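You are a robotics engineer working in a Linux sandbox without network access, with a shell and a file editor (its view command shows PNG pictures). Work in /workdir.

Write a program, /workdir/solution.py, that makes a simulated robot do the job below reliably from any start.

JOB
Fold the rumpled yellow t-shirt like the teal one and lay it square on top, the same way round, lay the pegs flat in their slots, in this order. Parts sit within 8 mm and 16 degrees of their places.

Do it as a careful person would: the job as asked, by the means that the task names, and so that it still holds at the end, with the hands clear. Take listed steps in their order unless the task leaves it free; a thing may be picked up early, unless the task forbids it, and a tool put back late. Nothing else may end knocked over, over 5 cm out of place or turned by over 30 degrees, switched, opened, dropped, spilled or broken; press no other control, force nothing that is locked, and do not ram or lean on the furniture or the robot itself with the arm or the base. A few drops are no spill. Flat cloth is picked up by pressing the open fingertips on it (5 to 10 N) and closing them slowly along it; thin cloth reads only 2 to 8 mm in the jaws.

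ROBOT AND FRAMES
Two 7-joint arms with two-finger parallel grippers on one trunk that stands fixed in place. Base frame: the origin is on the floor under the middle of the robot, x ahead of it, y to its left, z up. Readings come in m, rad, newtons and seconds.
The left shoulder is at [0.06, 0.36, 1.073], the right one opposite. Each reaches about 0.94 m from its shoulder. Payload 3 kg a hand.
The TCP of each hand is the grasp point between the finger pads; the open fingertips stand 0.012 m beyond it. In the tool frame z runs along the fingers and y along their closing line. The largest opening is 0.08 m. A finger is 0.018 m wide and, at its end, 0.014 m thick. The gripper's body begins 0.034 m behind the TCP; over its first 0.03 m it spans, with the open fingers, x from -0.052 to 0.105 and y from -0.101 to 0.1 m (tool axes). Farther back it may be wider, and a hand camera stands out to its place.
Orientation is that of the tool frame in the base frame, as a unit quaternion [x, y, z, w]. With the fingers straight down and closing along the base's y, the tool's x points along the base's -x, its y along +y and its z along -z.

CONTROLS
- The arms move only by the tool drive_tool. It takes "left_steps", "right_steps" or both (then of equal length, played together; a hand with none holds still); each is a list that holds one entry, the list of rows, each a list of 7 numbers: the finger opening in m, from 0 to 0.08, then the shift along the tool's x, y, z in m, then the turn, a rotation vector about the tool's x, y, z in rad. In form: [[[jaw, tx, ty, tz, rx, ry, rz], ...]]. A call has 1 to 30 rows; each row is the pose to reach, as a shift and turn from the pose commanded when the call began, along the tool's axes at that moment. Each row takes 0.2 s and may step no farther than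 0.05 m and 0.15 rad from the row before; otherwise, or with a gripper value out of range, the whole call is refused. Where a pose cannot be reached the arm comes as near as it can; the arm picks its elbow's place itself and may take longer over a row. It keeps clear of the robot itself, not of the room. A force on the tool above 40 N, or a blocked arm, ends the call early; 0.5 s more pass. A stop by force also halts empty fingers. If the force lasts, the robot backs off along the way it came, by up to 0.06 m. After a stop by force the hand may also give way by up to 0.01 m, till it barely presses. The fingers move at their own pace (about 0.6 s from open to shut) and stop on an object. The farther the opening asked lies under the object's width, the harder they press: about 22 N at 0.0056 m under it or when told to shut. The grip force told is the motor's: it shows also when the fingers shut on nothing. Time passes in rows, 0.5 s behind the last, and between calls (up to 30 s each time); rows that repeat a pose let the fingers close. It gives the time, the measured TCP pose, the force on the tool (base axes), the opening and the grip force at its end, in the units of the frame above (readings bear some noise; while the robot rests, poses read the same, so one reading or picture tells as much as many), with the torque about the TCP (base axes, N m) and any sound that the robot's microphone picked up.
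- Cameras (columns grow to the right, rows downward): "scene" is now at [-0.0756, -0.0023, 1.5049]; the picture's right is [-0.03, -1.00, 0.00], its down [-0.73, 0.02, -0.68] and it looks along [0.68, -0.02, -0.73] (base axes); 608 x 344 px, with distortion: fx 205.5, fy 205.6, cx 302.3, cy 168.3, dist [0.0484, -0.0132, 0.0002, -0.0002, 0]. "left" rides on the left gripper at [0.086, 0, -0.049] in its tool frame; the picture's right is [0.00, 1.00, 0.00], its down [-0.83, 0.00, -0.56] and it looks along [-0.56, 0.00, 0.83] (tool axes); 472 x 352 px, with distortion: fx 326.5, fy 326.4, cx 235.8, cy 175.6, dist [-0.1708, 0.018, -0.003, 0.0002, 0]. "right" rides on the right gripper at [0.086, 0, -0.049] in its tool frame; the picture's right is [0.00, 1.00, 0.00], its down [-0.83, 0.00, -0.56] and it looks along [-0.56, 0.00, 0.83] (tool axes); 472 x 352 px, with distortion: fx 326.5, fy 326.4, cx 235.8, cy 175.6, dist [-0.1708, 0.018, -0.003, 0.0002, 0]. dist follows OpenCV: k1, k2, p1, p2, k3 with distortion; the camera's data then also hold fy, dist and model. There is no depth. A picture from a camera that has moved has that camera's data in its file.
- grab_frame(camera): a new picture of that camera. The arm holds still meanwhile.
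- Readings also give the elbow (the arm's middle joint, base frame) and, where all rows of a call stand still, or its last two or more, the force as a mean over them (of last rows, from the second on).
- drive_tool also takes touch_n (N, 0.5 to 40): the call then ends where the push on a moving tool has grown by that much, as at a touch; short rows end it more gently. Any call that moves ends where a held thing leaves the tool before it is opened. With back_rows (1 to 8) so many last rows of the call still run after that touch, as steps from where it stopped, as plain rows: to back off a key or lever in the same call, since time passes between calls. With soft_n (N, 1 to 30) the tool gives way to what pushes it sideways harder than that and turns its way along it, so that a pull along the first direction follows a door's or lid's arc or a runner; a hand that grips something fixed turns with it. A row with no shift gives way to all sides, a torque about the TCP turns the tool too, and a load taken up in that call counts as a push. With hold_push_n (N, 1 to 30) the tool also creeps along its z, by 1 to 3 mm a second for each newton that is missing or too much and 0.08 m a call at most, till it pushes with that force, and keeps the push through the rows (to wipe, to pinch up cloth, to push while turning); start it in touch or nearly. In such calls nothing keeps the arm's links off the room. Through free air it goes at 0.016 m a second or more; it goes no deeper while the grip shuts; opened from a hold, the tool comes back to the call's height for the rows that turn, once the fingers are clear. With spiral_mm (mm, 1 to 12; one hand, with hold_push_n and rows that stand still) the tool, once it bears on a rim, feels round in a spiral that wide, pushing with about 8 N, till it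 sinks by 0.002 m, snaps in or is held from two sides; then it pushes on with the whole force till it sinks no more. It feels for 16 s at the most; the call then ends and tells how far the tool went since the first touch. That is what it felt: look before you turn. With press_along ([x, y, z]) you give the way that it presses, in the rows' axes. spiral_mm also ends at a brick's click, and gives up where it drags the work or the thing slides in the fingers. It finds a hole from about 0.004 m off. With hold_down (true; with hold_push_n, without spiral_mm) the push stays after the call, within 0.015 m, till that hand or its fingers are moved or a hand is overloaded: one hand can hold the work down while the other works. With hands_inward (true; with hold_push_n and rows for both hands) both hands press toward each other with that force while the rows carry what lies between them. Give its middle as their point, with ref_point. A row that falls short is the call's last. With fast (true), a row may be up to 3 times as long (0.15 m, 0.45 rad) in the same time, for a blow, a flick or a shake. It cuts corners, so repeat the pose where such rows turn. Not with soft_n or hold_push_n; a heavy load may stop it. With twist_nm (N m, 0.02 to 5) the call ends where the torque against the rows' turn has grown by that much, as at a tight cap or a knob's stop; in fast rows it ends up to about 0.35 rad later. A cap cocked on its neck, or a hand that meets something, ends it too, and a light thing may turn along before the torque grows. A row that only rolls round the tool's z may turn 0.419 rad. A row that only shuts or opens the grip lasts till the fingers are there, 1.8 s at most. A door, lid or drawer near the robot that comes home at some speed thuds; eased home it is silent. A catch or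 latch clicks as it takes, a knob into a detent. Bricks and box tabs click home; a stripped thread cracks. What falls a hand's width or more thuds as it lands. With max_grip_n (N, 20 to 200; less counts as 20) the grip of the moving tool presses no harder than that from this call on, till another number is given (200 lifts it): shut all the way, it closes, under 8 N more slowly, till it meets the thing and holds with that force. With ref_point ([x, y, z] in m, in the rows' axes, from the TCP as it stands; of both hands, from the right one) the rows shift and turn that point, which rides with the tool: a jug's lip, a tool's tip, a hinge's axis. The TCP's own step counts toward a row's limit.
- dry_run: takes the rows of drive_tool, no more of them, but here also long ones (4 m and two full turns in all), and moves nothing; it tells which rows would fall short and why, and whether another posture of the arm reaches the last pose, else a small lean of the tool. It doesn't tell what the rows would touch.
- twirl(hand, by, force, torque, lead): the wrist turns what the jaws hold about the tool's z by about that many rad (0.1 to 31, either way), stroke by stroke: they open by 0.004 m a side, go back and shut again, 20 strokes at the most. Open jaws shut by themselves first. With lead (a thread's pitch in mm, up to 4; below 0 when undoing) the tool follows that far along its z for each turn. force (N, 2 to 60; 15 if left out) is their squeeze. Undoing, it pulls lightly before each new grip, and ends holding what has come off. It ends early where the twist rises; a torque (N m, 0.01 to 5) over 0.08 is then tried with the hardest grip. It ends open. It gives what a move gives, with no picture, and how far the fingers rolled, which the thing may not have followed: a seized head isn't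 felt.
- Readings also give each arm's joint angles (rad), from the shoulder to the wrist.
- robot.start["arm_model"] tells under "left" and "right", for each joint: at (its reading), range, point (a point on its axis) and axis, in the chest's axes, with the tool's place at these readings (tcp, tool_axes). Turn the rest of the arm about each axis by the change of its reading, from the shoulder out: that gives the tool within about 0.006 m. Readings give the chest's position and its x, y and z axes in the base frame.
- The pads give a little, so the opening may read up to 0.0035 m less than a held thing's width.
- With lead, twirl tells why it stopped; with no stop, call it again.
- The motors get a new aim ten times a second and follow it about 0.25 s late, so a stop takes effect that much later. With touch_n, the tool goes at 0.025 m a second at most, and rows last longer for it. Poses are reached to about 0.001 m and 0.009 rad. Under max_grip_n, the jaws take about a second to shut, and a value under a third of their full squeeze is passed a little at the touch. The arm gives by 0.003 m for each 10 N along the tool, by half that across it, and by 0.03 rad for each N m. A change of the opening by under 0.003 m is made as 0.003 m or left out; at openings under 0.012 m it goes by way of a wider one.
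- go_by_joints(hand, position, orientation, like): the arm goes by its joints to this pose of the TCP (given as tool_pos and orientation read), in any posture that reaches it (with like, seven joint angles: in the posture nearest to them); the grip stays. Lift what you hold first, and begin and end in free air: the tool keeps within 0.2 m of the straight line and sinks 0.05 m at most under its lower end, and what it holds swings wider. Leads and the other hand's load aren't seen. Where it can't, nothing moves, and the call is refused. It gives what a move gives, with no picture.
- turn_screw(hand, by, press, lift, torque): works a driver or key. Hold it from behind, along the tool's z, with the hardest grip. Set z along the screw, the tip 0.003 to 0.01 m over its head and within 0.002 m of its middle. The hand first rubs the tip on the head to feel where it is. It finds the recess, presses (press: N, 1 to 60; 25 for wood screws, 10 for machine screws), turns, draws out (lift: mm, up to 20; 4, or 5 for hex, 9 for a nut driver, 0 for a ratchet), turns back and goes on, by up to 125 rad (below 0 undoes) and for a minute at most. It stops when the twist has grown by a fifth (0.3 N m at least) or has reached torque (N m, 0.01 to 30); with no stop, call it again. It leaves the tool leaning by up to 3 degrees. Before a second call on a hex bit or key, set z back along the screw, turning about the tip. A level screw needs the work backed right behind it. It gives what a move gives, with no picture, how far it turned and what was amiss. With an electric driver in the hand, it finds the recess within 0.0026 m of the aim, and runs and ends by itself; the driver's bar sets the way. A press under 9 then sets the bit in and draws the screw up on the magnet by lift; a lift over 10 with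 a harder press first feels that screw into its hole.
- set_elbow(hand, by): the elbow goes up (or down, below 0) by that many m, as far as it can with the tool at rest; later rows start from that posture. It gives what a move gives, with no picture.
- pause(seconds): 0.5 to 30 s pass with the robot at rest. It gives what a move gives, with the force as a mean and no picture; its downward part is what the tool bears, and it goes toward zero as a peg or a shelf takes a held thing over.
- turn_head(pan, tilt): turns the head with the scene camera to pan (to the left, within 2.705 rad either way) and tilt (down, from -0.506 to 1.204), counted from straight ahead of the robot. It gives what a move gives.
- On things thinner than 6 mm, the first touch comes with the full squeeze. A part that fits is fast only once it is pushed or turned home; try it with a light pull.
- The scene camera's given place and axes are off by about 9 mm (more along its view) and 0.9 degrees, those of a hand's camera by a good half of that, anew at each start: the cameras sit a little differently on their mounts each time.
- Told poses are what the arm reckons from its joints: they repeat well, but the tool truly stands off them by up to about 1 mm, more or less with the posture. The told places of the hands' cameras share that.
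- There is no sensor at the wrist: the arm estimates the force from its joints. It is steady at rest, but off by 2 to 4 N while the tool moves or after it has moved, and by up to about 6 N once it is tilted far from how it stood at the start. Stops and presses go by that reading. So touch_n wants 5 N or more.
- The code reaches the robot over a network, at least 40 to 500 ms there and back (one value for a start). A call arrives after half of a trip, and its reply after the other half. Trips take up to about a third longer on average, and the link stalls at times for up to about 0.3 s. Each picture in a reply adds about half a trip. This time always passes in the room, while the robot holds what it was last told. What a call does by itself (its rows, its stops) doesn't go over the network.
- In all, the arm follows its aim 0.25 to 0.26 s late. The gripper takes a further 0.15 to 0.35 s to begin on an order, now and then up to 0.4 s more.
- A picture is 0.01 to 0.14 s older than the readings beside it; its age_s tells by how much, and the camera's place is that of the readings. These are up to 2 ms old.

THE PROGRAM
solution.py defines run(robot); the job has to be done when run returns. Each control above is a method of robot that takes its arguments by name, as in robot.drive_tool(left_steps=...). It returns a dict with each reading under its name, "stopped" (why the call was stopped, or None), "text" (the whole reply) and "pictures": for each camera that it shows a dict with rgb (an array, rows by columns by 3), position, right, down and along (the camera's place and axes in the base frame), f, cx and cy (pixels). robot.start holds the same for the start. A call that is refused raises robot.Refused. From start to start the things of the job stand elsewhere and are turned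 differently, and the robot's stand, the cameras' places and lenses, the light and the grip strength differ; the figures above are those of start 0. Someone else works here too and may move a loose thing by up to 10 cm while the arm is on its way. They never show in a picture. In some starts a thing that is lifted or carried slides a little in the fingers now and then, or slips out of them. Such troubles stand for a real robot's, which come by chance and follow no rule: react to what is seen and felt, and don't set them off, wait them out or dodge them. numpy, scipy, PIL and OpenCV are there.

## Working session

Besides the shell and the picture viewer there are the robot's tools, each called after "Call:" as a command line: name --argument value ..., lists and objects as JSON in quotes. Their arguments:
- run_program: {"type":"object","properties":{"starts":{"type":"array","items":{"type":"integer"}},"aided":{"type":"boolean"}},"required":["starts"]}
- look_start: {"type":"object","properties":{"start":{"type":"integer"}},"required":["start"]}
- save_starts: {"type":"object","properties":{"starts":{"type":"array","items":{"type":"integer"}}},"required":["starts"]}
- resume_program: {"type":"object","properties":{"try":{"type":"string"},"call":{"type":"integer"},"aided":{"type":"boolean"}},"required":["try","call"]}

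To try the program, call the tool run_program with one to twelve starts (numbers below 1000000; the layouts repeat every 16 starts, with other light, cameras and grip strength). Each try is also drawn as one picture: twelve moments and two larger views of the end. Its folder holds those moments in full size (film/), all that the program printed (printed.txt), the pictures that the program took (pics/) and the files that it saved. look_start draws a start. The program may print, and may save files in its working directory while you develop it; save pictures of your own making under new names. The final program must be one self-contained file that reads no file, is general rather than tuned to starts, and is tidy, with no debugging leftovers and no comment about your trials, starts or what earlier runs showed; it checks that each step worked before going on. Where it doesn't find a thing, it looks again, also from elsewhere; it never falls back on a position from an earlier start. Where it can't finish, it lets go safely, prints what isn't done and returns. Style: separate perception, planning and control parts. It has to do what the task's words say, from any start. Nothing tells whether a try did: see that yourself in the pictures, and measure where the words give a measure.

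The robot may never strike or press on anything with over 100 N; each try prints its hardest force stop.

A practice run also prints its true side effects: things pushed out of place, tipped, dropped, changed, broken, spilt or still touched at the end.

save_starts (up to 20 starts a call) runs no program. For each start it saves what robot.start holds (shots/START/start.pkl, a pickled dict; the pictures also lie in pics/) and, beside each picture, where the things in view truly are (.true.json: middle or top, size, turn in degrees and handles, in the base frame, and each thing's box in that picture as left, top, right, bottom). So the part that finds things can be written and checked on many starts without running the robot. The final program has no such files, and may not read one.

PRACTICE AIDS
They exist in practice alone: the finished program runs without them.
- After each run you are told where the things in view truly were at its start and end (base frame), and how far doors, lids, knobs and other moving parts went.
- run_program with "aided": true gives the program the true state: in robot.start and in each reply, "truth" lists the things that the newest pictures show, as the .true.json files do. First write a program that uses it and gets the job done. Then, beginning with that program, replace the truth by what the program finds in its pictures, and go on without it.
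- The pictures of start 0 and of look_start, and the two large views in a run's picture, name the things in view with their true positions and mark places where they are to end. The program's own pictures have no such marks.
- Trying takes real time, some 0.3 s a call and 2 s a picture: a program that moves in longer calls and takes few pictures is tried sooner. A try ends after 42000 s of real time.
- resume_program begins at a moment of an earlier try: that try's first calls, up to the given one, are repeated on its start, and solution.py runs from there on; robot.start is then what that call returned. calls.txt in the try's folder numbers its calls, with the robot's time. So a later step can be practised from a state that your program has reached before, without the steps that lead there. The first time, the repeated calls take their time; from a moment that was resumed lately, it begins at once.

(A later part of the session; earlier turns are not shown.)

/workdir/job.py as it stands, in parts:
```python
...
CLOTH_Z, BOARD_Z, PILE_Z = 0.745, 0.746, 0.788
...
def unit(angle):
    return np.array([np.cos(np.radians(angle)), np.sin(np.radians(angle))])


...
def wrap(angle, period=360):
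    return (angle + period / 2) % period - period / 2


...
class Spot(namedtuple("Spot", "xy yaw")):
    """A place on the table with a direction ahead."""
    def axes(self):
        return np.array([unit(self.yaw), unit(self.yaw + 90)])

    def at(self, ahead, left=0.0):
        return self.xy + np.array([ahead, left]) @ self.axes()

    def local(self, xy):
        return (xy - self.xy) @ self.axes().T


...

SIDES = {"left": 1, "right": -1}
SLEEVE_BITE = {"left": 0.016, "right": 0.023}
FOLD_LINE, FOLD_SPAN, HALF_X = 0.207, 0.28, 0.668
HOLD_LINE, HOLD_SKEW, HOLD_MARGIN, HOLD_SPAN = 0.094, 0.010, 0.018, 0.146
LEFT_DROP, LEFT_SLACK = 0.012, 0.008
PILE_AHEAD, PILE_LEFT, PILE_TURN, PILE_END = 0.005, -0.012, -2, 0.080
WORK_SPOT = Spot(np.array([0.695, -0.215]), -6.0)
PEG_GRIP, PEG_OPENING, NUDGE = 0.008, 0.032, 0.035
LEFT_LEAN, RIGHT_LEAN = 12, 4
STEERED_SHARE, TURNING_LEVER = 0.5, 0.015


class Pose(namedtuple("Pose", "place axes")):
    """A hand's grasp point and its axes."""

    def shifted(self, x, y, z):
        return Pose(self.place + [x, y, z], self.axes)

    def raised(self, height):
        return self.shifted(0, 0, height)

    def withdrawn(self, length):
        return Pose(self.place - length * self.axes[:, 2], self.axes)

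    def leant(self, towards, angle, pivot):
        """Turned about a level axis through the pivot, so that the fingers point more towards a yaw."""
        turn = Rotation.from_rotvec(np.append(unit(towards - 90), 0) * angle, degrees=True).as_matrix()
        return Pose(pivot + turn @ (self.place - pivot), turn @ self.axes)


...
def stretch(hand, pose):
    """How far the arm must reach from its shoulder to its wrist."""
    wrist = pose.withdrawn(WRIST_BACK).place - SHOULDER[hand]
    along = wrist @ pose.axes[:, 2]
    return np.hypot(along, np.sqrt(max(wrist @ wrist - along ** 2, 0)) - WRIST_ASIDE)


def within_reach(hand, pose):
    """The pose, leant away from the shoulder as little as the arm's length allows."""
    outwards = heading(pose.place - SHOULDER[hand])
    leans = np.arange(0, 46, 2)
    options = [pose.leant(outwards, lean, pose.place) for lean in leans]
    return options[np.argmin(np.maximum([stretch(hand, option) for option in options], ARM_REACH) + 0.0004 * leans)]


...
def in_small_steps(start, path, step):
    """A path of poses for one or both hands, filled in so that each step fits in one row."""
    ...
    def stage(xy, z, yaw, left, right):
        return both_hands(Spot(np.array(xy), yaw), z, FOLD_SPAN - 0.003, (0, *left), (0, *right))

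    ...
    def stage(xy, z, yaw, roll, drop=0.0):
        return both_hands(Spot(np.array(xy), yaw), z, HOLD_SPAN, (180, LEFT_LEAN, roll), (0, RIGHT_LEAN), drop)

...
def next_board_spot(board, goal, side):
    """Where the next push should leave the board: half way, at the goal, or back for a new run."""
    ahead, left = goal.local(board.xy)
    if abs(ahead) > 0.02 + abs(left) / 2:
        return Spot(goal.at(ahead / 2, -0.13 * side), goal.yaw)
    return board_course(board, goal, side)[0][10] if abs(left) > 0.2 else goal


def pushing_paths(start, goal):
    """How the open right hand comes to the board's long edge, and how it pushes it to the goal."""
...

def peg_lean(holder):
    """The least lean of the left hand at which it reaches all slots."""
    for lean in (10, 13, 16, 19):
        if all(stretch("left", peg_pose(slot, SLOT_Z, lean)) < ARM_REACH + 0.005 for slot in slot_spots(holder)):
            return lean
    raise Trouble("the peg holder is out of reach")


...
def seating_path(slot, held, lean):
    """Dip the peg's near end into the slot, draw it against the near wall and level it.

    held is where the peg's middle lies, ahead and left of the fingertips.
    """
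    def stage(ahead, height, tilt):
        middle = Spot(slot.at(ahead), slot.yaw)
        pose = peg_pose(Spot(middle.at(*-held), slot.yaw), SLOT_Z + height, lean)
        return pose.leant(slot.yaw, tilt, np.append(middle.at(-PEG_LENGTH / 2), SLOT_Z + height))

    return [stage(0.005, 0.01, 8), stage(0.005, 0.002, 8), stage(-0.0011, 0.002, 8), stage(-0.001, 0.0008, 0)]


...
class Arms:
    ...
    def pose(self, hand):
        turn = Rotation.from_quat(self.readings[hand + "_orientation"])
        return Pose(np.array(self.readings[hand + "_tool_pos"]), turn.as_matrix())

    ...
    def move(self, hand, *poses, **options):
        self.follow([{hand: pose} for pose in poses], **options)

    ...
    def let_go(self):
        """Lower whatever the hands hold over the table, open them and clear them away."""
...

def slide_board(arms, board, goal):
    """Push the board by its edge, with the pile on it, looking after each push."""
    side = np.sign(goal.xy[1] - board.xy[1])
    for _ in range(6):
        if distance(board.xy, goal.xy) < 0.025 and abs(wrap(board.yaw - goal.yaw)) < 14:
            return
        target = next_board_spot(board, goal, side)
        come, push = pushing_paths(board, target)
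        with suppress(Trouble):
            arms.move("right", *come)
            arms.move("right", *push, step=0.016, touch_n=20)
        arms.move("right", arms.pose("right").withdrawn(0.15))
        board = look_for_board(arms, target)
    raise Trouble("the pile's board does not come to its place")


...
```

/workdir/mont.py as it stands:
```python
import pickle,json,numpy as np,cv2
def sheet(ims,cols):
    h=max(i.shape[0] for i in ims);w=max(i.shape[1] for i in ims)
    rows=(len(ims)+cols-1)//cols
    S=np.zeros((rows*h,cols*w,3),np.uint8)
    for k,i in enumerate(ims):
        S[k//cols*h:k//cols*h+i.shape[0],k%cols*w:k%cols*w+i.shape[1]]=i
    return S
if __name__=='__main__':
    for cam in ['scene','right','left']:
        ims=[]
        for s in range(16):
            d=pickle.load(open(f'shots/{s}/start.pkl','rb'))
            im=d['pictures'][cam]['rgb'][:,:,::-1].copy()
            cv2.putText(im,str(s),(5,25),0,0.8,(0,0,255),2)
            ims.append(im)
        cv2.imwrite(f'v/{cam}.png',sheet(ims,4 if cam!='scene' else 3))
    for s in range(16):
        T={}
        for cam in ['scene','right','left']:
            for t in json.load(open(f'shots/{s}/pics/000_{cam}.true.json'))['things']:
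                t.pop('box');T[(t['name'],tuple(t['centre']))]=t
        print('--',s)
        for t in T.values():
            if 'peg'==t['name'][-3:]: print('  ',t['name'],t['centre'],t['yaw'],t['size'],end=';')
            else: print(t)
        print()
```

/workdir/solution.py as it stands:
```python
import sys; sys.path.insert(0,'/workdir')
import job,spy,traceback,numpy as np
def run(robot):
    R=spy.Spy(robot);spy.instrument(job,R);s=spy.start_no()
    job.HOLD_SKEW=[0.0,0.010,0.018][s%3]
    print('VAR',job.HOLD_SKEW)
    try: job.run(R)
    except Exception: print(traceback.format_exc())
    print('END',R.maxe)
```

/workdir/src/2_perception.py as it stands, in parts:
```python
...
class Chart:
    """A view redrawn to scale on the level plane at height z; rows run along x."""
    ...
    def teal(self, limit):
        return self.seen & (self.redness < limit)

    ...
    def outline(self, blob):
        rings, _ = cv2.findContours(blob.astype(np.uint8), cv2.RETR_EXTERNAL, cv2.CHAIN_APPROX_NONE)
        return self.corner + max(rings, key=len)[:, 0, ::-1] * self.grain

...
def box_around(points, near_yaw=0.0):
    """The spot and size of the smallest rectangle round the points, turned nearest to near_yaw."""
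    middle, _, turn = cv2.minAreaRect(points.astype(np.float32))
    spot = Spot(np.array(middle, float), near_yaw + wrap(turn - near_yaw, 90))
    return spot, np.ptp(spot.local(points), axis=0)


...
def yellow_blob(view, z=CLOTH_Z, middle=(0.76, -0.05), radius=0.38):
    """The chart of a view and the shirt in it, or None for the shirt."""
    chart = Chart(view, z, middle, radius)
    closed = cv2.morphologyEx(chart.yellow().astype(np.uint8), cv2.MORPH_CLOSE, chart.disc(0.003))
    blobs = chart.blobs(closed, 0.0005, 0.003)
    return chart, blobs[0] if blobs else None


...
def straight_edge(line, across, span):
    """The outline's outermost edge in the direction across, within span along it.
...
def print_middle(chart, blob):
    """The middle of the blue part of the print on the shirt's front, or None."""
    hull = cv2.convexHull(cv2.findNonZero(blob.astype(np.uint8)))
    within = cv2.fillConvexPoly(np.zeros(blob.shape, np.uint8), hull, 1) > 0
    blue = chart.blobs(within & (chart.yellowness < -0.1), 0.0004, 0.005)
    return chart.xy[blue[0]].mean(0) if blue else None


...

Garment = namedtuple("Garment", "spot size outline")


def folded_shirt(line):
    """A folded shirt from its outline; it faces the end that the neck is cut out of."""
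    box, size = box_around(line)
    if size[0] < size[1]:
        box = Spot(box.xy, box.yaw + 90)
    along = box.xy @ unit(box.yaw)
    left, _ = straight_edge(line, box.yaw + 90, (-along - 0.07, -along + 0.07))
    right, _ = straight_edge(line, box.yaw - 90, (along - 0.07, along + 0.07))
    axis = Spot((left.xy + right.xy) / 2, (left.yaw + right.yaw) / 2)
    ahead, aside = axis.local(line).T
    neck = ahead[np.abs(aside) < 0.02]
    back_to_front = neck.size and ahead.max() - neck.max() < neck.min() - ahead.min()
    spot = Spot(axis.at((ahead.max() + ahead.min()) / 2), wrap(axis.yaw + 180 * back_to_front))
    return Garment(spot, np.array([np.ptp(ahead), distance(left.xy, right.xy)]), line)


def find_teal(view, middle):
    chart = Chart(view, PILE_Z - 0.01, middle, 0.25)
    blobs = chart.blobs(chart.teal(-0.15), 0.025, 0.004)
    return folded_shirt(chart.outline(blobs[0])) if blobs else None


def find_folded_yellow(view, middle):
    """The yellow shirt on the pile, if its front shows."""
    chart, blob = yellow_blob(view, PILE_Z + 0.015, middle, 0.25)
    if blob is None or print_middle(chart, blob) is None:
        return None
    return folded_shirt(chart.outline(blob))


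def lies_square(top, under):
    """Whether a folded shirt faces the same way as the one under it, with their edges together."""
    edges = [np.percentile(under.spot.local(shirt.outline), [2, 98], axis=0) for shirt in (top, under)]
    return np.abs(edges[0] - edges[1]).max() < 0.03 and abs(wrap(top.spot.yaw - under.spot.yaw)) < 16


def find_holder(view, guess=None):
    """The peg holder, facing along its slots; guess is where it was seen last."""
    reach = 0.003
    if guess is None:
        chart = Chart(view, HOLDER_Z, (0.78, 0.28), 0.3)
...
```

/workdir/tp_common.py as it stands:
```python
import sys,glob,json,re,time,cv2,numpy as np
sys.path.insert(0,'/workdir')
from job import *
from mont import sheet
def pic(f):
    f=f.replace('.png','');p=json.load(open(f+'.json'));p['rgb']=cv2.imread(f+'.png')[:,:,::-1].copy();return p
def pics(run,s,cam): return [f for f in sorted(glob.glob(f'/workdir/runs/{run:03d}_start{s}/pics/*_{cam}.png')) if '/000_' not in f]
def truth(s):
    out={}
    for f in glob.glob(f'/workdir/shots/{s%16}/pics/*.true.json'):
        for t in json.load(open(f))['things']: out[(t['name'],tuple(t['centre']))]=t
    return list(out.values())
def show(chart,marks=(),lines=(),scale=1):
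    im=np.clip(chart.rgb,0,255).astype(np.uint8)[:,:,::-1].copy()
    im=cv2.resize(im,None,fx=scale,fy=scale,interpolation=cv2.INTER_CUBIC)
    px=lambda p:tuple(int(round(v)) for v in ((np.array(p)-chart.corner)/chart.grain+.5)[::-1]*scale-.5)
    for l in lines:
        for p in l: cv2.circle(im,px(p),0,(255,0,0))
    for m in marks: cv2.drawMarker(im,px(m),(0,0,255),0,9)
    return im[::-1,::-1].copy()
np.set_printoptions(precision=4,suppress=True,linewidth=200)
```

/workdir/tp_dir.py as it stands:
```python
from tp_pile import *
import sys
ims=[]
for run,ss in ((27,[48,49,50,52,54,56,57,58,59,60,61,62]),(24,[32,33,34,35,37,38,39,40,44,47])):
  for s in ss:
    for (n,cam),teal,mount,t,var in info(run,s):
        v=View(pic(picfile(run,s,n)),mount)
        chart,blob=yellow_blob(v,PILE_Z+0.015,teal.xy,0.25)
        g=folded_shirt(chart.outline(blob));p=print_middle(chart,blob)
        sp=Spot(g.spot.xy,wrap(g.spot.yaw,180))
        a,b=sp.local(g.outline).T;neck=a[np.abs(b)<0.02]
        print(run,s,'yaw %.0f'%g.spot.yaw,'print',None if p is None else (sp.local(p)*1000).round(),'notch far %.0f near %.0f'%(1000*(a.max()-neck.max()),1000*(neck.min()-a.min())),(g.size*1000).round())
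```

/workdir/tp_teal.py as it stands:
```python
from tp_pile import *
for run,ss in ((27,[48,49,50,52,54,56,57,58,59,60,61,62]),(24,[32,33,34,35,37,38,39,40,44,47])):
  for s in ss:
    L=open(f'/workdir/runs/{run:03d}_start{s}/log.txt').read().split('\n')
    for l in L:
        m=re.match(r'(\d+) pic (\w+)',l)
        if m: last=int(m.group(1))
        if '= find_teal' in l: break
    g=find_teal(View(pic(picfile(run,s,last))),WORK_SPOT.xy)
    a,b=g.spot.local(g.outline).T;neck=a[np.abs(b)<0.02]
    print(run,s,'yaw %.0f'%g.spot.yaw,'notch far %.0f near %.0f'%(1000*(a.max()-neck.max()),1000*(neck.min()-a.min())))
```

```bash
cd /workdir; python3 - <<'E'
def sub(f,a,b):
    s=open(f).read(); assert s.count(a)==1,(f,a,s.count(a)); open(f,'w').write(s.replace(a,b))
P='src/2_perception.py'
s=open(P).read()
i=s.index('def folded_shirt(line):'); j=s.index('def lies_square(')
s=s[:i]+'''def folded_shirt(line):
    """A folded shirt from its outline, facing one of its two ends."""
    box, size = box_around(line)
    if size[0] < size[1]:
        box = Spot(box.xy, box.yaw + 90)
    along = box.xy @ unit(box.yaw)
    left, _ = straight_edge(line, box.yaw + 90, (-along - 0.07, -along + 0.07))
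    right, _ = straight_edge(line, box.yaw - 90, (along - 0.07, along + 0.07))
    axis = Spot((left.xy + right.xy) / 2, (left.yaw + right.yaw) / 2)
    ahead = axis.local(line)[:, 0]
    return Garment(Spot(axis.at((ahead.max() + ahead.min()) / 2), axis.yaw), line)


def turned_round(shirt):
    return shirt._replace(spot=Spot(shirt.spot.xy, wrap(shirt.spot.yaw + 180)))


def find_teal(view, middle):
    """The teal shirt, facing the end that its neck is cut out of."""
    chart = Chart(view, PILE_Z - 0.01, middle, 0.25)
    blobs = chart.blobs(chart.teal(-0.15), 0.025, 0.004)
    if not blobs:
        return None
    shirt = folded_shirt(chart.outline(blobs[0]))
    ahead, aside = shirt.spot.local(shirt.outline).T
    ends = ahead[np.abs(aside) < 0.02]
    return turned_round(shirt) if ends.size and ends.max() > -ends.min() else shirt


def find_folded_yellow(view, middle):
    """The yellow shirt on the pile, if its front shows, facing the end away from its print."""
    chart, blob = yellow_blob(view, PILE_Z + 0.015, middle, 0.25)
    front = None if blob is None else print_middle(chart, blob)
    if front is None:
        return None
    shirt = folded_shirt(chart.outline(blob))
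    return turned_round(shirt) if shirt.spot.local(front)[0] > 0 else shirt


'''+s[j:]
s=s.replace('namedtuple("Garment", "spot size outline")','namedtuple("Garment", "spot outline")')
open(P,'w').write(s)
P='src/3_planning.py'
s=open(P).read()
i=s.index('SIDES = {'); j=s.index('class Pose(')
s=s[:i]+'''SIDES = {"left": 1, "right": -1}

# Spreading: how far inside its tip each sleeve is pinched.
SLEEVE_BITE = {"left": 0.016, "right": 0.023}
# Halving: the pinches' distance from the hem and from each other, and the x at which the shirt is laid.
FOLD_LINE, FOLD_SPAN, HALF_X = 0.207, 0.28, 0.668
# Holding the halved shirt: the pinches' distance from the neck's line, the difference in that
# between them, the first one's distance from the fold, and their distance from each other.
HOLD_LINE, HOLD_SKEW, HOLD_MARGIN, HOLD_SPAN = 0.094, 0.010, 0.018, 0.146
# Piling: the hands' leans, and how far the left one, which is rolled, goes lower and aside.
LEFT_LEAN, RIGHT_LEAN, LEFT_DROP, LEFT_SLACK = 12, 4, 0.012, 0.008
# Piling: the allowance for the cloth's drift, and how far left of the pile's middle the hands let go.
PILE_AHEAD, PILE_LEFT, PILE_TURN, PILE_END = 0.005, -0.012, -2, 0.080
# The board: where both hands reach it, how much of a sideways move is steered, and the lever that turns it.
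WORK_SPOT, STEERED_SHARE, TURNING_LEVER = Spot(np.array([0.695, -0.215]), -6.0), 0.5, 0.015
# The pegs: the fingertips' height over their floor, the opening round one, and the length of a nudge.
PEG_GRIP, PEG_OPENING, NUDGE = 0.008, 0.032, 0.035


'''+s[j:]
open(P,'w').write(s)
sub(P,'''def peg_lean(holder):''','''def leaving_path(pose):
    """How the right hand draws back from the board's edge and rises above the pile."""
    clear = pose.withdrawn(0.06)
    return [within_reach("right", clear), within_reach("right", clear.raised(0.09))]


def peg_lean(holder):''')
sub(P,'stage(-0.001, 0.0008, 0)]','stage(-0.001, 0.0016, 0)]')
J='src/5_job.py'
sub(J,'''def slide_board(arms, board, goal):''','''def push_board(arms, board, target):
    """One push; it ends early where the board resists."""
    come, push = pushing_paths(board, target)
    try:
        arms.move("right", *come)
        with suppress(Trouble):
            arms.move("right", *push, step=0.016, touch_n=20)
        arms.move("right", *leaving_path(arms.pose("right")))
    except Trouble:
        arms.let_go()


def slide_board(arms, board, goal):''')
sub(J,'''        come, push = pushing_paths(board, target)
        with suppress(Trouble):
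            arms.move("right", *come)
            arms.move("right", *push, step=0.016, touch_n=20)
        arms.move("right", arms.pose("right").withdrawn(0.15))
        board = look''','''        push_board(arms, board, target)
        board = look''')
E
./build.sh; python3 -m pyflakes job.py 2>&1 | head; sed -i 's/,(g.size\*1000).round()//' tp_dir.py; python3 tp_dir.py | cut -c1-40; python3 tp_teal.py | cut -c1-16 | tr '\n' ';'; awk 'length>120' job.py; cat tp_push.py | head -40
```

```text
python3.13: No module named pyflakes
27 48 yaw -0 print [-71.   0.] notch far
27 49 yaw -3 print [-77.  -3.] notch far
27 50 yaw -8 print [-71.  -7.] notch far
27 52 yaw -4 print [-75.  -4.] notch far
27 54 yaw -2 print [-78.   7.] notch far
27 56 yaw -8 print [-71.   3.] notch far
27 57 yaw -1 print [-81.   2.] notch far
27 58 yaw -3 print [-68.  -7.] notch far
27 59 yaw -3 print [-69.  -0.] notch far
27 60 yaw 0 print [-75.  -2.] notch far 
27 61 yaw -2 print [-78.  11.] notch far
27 62 yaw -2 print [-71.  -1.] notch far
24 32 yaw -1 print [-74.  -2.] notch far
24 33 yaw -5 print [-75.  -3.] notch far
24 34 yaw -3 print [-85. -15.] notch far
24 35 yaw -2 print [-76.   5.] notch far
24 37 yaw 3 print [-75.  -9.] notch far 
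24 38 yaw -4 print [-72.   3.] notch far
24 39 yaw -2 print [-75.   6.] notch far
24 40 yaw 3 print [-77.  -3.] notch far 
24 44 yaw 1 print [-77.   0.] notch far 
24 47 yaw 6 print [-77. -10.] notch far 
27 48 yaw 0 notc;27 49 yaw -3 not;27 50 yaw -3 not;27 52 yaw -2 not;27 54 yaw -3 not;27 56 yaw -2 not;27 57 yaw 1 notc;27 58 yaw -1 not;27 59 yaw -1 not;27 60 yaw 0 notc;27 61 yaw -2 not;27 62 yaw -1 not;24 32 yaw -2 not;24 33 yaw -4 not;24 34 yaw -2 not;24 35 yaw -4 not;24 37 yaw 2 notc;24 38 yaw -4 not;24 39 yaw -2 not;24 40 yaw 5 notc;24 44 yaw 2 notc;24 47 yaw 5 notc;from tp_common import *
import job
def fingers(pose):
    tip=pose.withdrawn(-TIP_LENGTH).place[:2]
    return [tip+s*0.047*pose.axes[:2,1] for s in(-1,1)]
def sim(board,poses,side,c2,mu,sub=6,trace=None):
    """quasi-static push; fingers are points 0.009 from the edge"""
    x,y=board.xy;th=np.radians(board.yaw);H=BOARD_SIZE[1]/2+FINGER_WIDTH/2
    F=[np.array(fingers(p)) for p in poses];W=np.array([1,1,1/c2])
    for a,b in zip(F,F[1:]):
        for k in range(sub):
            f0=a+(b-a)*k/sub;f1=a+(b-a)*(k+1)/sub
            t=np.array([np.cos(th),np.sin(th)]);n=side*np.array([-t[1],t[0]])
            J=[];g=[]
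            for i in range(2):
                r=f1[i]-[x,y]
                if abs(r@t)>0.147: continue
                pen=r@n+H;r=r+n*0.009
                J.append((np.array([n[0],n[1],r[0]*n[1]-r[1]*n[0]]),np.array([t[0],t[1],r[0]*t[1]-r[1]*t[0]])));g.append((pen,(f1[i]-f0[i])@t))
            lam=np.zeros((len(J),2));d=np.zeros(3)
            for it in range(25):
                for i,((jn,jt),(pen,sl)) in enumerate(zip(J,g)):
                    l=max(0,lam[i,0]+(pen-jn@d)/(jn@(W*jn)));d+=W*jn*(l-lam[i,0]);lam[i,0]=l
                    l=min(max(lam[i,1]+(sl-jt@d)/(jt@(W*jt)),-mu*l),mu*l);d+=W*jt*(l-lam[i,1]);lam[i,1]=l
            x+=d[0];y+=d[1];th+=d[2]
        if trace is not None: trace.append((x,y,np.degrees(th)))
    return Spot(np.array([x,y]),np.degrees(th))
if __name__=='__main__':
    D=[]
    for s in(28,25,21,31):
        L=[l for l in open(f'runs/022_start{s}/log.txt') if 'find_board' in l]
        P=[[Spot(np.array(a.split(),float),float(b)) for a,b in re.findall(r"'\[([-\d. ]+)\] ([-\d.]+)'",l)] for l in L]
        D.append((P[0][1],pushing_paths(P[0][0],WORK_SPOT,1)[1],1,P[1][1]))
        D.append((P[1][1],pushing_paths(P[1][0],P[0][0],-1)[1],-1,P[2][-1]))
    for c2 in(0.01,0.02,0.033):
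        for mu in(0,0.1,0.3,0.6,1):
            E=[]
            for b,p,side,e in D:
                r=sim(b,p,side,c2,mu,3);E.append([*(r.xy-e.xy)*1000,r.yaw-e.yaw])
            E=np.array(E);print(c2,mu,'rms',np.sqrt((E**2).mean(0)).round(1),E[:,0].round())
```

```bash
cd /workdir; cat > tp_leave.py <<'E'
from tp_common import *
homes=[(0.779,-0.497,-3),(0.753,-0.458,18),(0.727,-0.506,0),(.726,-.423,1),(0.757,-0.506,0),(.777,-.442,2),(0.727,-0.470,7),(.766,-.45,8),(0.761,-0.496,-12),(0.771,-0.485,-18),(0.763,-0.498,0),(0.757,-0.465,13),(0.788,-0.484,-6),(0.740,-0.494,-3),(0.754,-0.444,0),(.735,-.5,-16)]
for x,y,a in homes:
    home=Spot(np.array([x+.004,y]),a);out=[]
    for board,goal in((home,WORK_SPOT),(Spot(np.array([.712,-.212]),-3),home)):
        side=np.sign(goal.xy[1]-board.xy[1])
        for k in range(2):
            t=next_board_spot(board,goal,side)
            come,push=pushing_paths(board,t)
            mx=0;lean=0
            for end in push[::4]+[push[-1]]:
                lv=leaving_path(end)
                rows=in_small_steps({'right':end},[{'right':p} for p in lv],0.045)
                mx=max(mx,max(stretch('right',r['right']) for r in rows))
                lean=max(lean,np.degrees(Rotation.from_matrix(end.axes.T@lv[0].axes).magnitude()))
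            out.append('c%.3f p%.3f l%.3f/%2.0f'%(max(stretch('right',p) for p in come),max(stretch('right',p) for p in push),mx,lean))
            board=t
            if t is goal: break
    print(x,y,a,*out,sep=' | ')
E
python3 tp_leave.py; python3 - <<'E'
import ast,re
src=open('/workdir/job.py').read();t=ast.parse(src)
names=[]
for n in t.body:
    if isinstance(n,(ast.FunctionDef,ast.ClassDef)):
        names.append(n.name)
        if isinstance(n,ast.ClassDef): names+=[m.name for m in n.body if isinstance(m,ast.FunctionDef)]
    elif isinstance(n,ast.Assign): names+=[x.id for tg in n.targets for x in ast.walk(tg) if isinstance(x,ast.Name)]
    elif isinstance(n,(ast.Import,ast.ImportFrom)): names+=[a.asname or a.name for a in n.names]
print([n for n in names if len(re.findall(r'\b'+n+r'\b',src))<2])
E
```

```text
0.779 | -0.497 | -3 | c0.696 p0.707 l0.701/ 2 | c0.635 p0.636 l0.634/ 0 | c0.666 p0.667 l0.677/ 0 | c0.624 p0.677 l0.674/ 0
0.753 | -0.458 | 18 | c0.696 p0.709 l0.704/ 2 | c0.595 p0.597 l0.594/ 0 | c0.671 p0.672 l0.682/ 0 | c0.580 p0.583 l0.581/ 0
0.727 | -0.506 | 0 | c0.675 p0.676 l0.674/ 0 | c0.593 p0.595 l0.592/ 0 | c0.683 p0.684 l0.694/ 0 | c0.617 p0.619 l0.620/ 0
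0.726 | -0.423 | 1 | c0.653 p0.654 l0.652/ 0 | c0.579 p0.581 l0.577/ 0 | c0.678 p0.679 l0.688/ 0 | c0.629 p0.631 l0.634/ 0
0.757 | -0.506 | 0 | c0.700 p0.713 l0.704/ 4 | c0.616 p0.618 l0.615/ 0 | c0.674 p0.675 l0.685/ 0 | c0.617 p0.636 l0.633/ 0
0.777 | -0.442 | 2 | c0.700 p0.707 l0.701/ 2 | c0.623 p0.624 l0.622/ 0 | c0.657 p0.658 l0.668/ 0 | c0.620 p0.664 l0.662/ 0
0.727 | -0.47 | 7 | c0.669 p0.670 l0.668/ 0 | c0.583 p0.585 l0.582/ 0 | c0.682 p0.683 l0.692/ 0 | c0.607 p0.609 l0.610/ 0
0.766 | -0.45 | 8 | c0.700 p0.714 l0.705/ 4 | c0.611 p0.612 l0.610/ 0 | c0.663 p0.665 l0.674/ 0 | c0.605 p0.618 l0.613/ 0
0.761 | -0.496 | -12 | c0.688 p0.707 l0.701/ 2 | c0.628 p0.629 l0.626/ 0 | c0.671 p0.672 l0.682/ 0 | c0.645 p0.700 l0.699/ 2
0.771 | -0.485 | -18 | c0.667 p0.707 l0.701/ 2 | c0.639 p0.641 l0.638/ 0 | c0.687 p0.706 l0.701/ 6 | c0.700 p0.701 l0.699/ 4
0.763 | -0.498 | 0 | c0.698 p0.712 l0.702/ 4 | c0.620 p0.622 l0.619/ 0 | c0.671 p0.672 l0.682/ 0 | c0.618 p0.644 l0.641/ 0
0.757 | -0.465 | 13 | c0.699 p0.712 l0.704/ 4 | c0.602 p0.604 l0.601/ 0 | c0.670 p0.671 l0.681/ 0 | c0.592 p0.594 l0.592/ 0
0.788 | -0.484 | -6 | c0.691 p0.708 l0.702/ 2 | c0.643 p0.644 l0.642/ 0 | c0.661 p0.662 l0.672/ 0 | c0.633 p0.704 l0.700/ 2
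0.74 | -0.494 | -3 | c0.685 p0.687 l0.684/ 0 | c0.604 p0.606 l0.602/ 0 | c0.678 p0.679 l0.689/ 0 | c0.626 p0.634 l0.631/ 0
0.754 | -0.444 | 0 | c0.696 p0.700 l0.698/ 0 | c0.606 p0.607 l0.604/ 0 | c0.667 p0.668 l0.678/ 0 | c0.626 p0.647 l0.645/ 0
0.735 | -0.5 | -16 | c0.670 p0.691 l0.688/ 0 | c0.611 p0.613 l0.610/ 0 | c0.679 p0.680 l0.690/ 0 | c0.654 p0.689 l0.693/ 0
[]
```

```bash
cd /workdir; cp solution.py v/wrapper27.py; cp job.py solution.py; cp job.py v/job28.py; python3 -c "import solution; print(solution.run)"
```

```text
<function run at 0x7f7f73385580>
```

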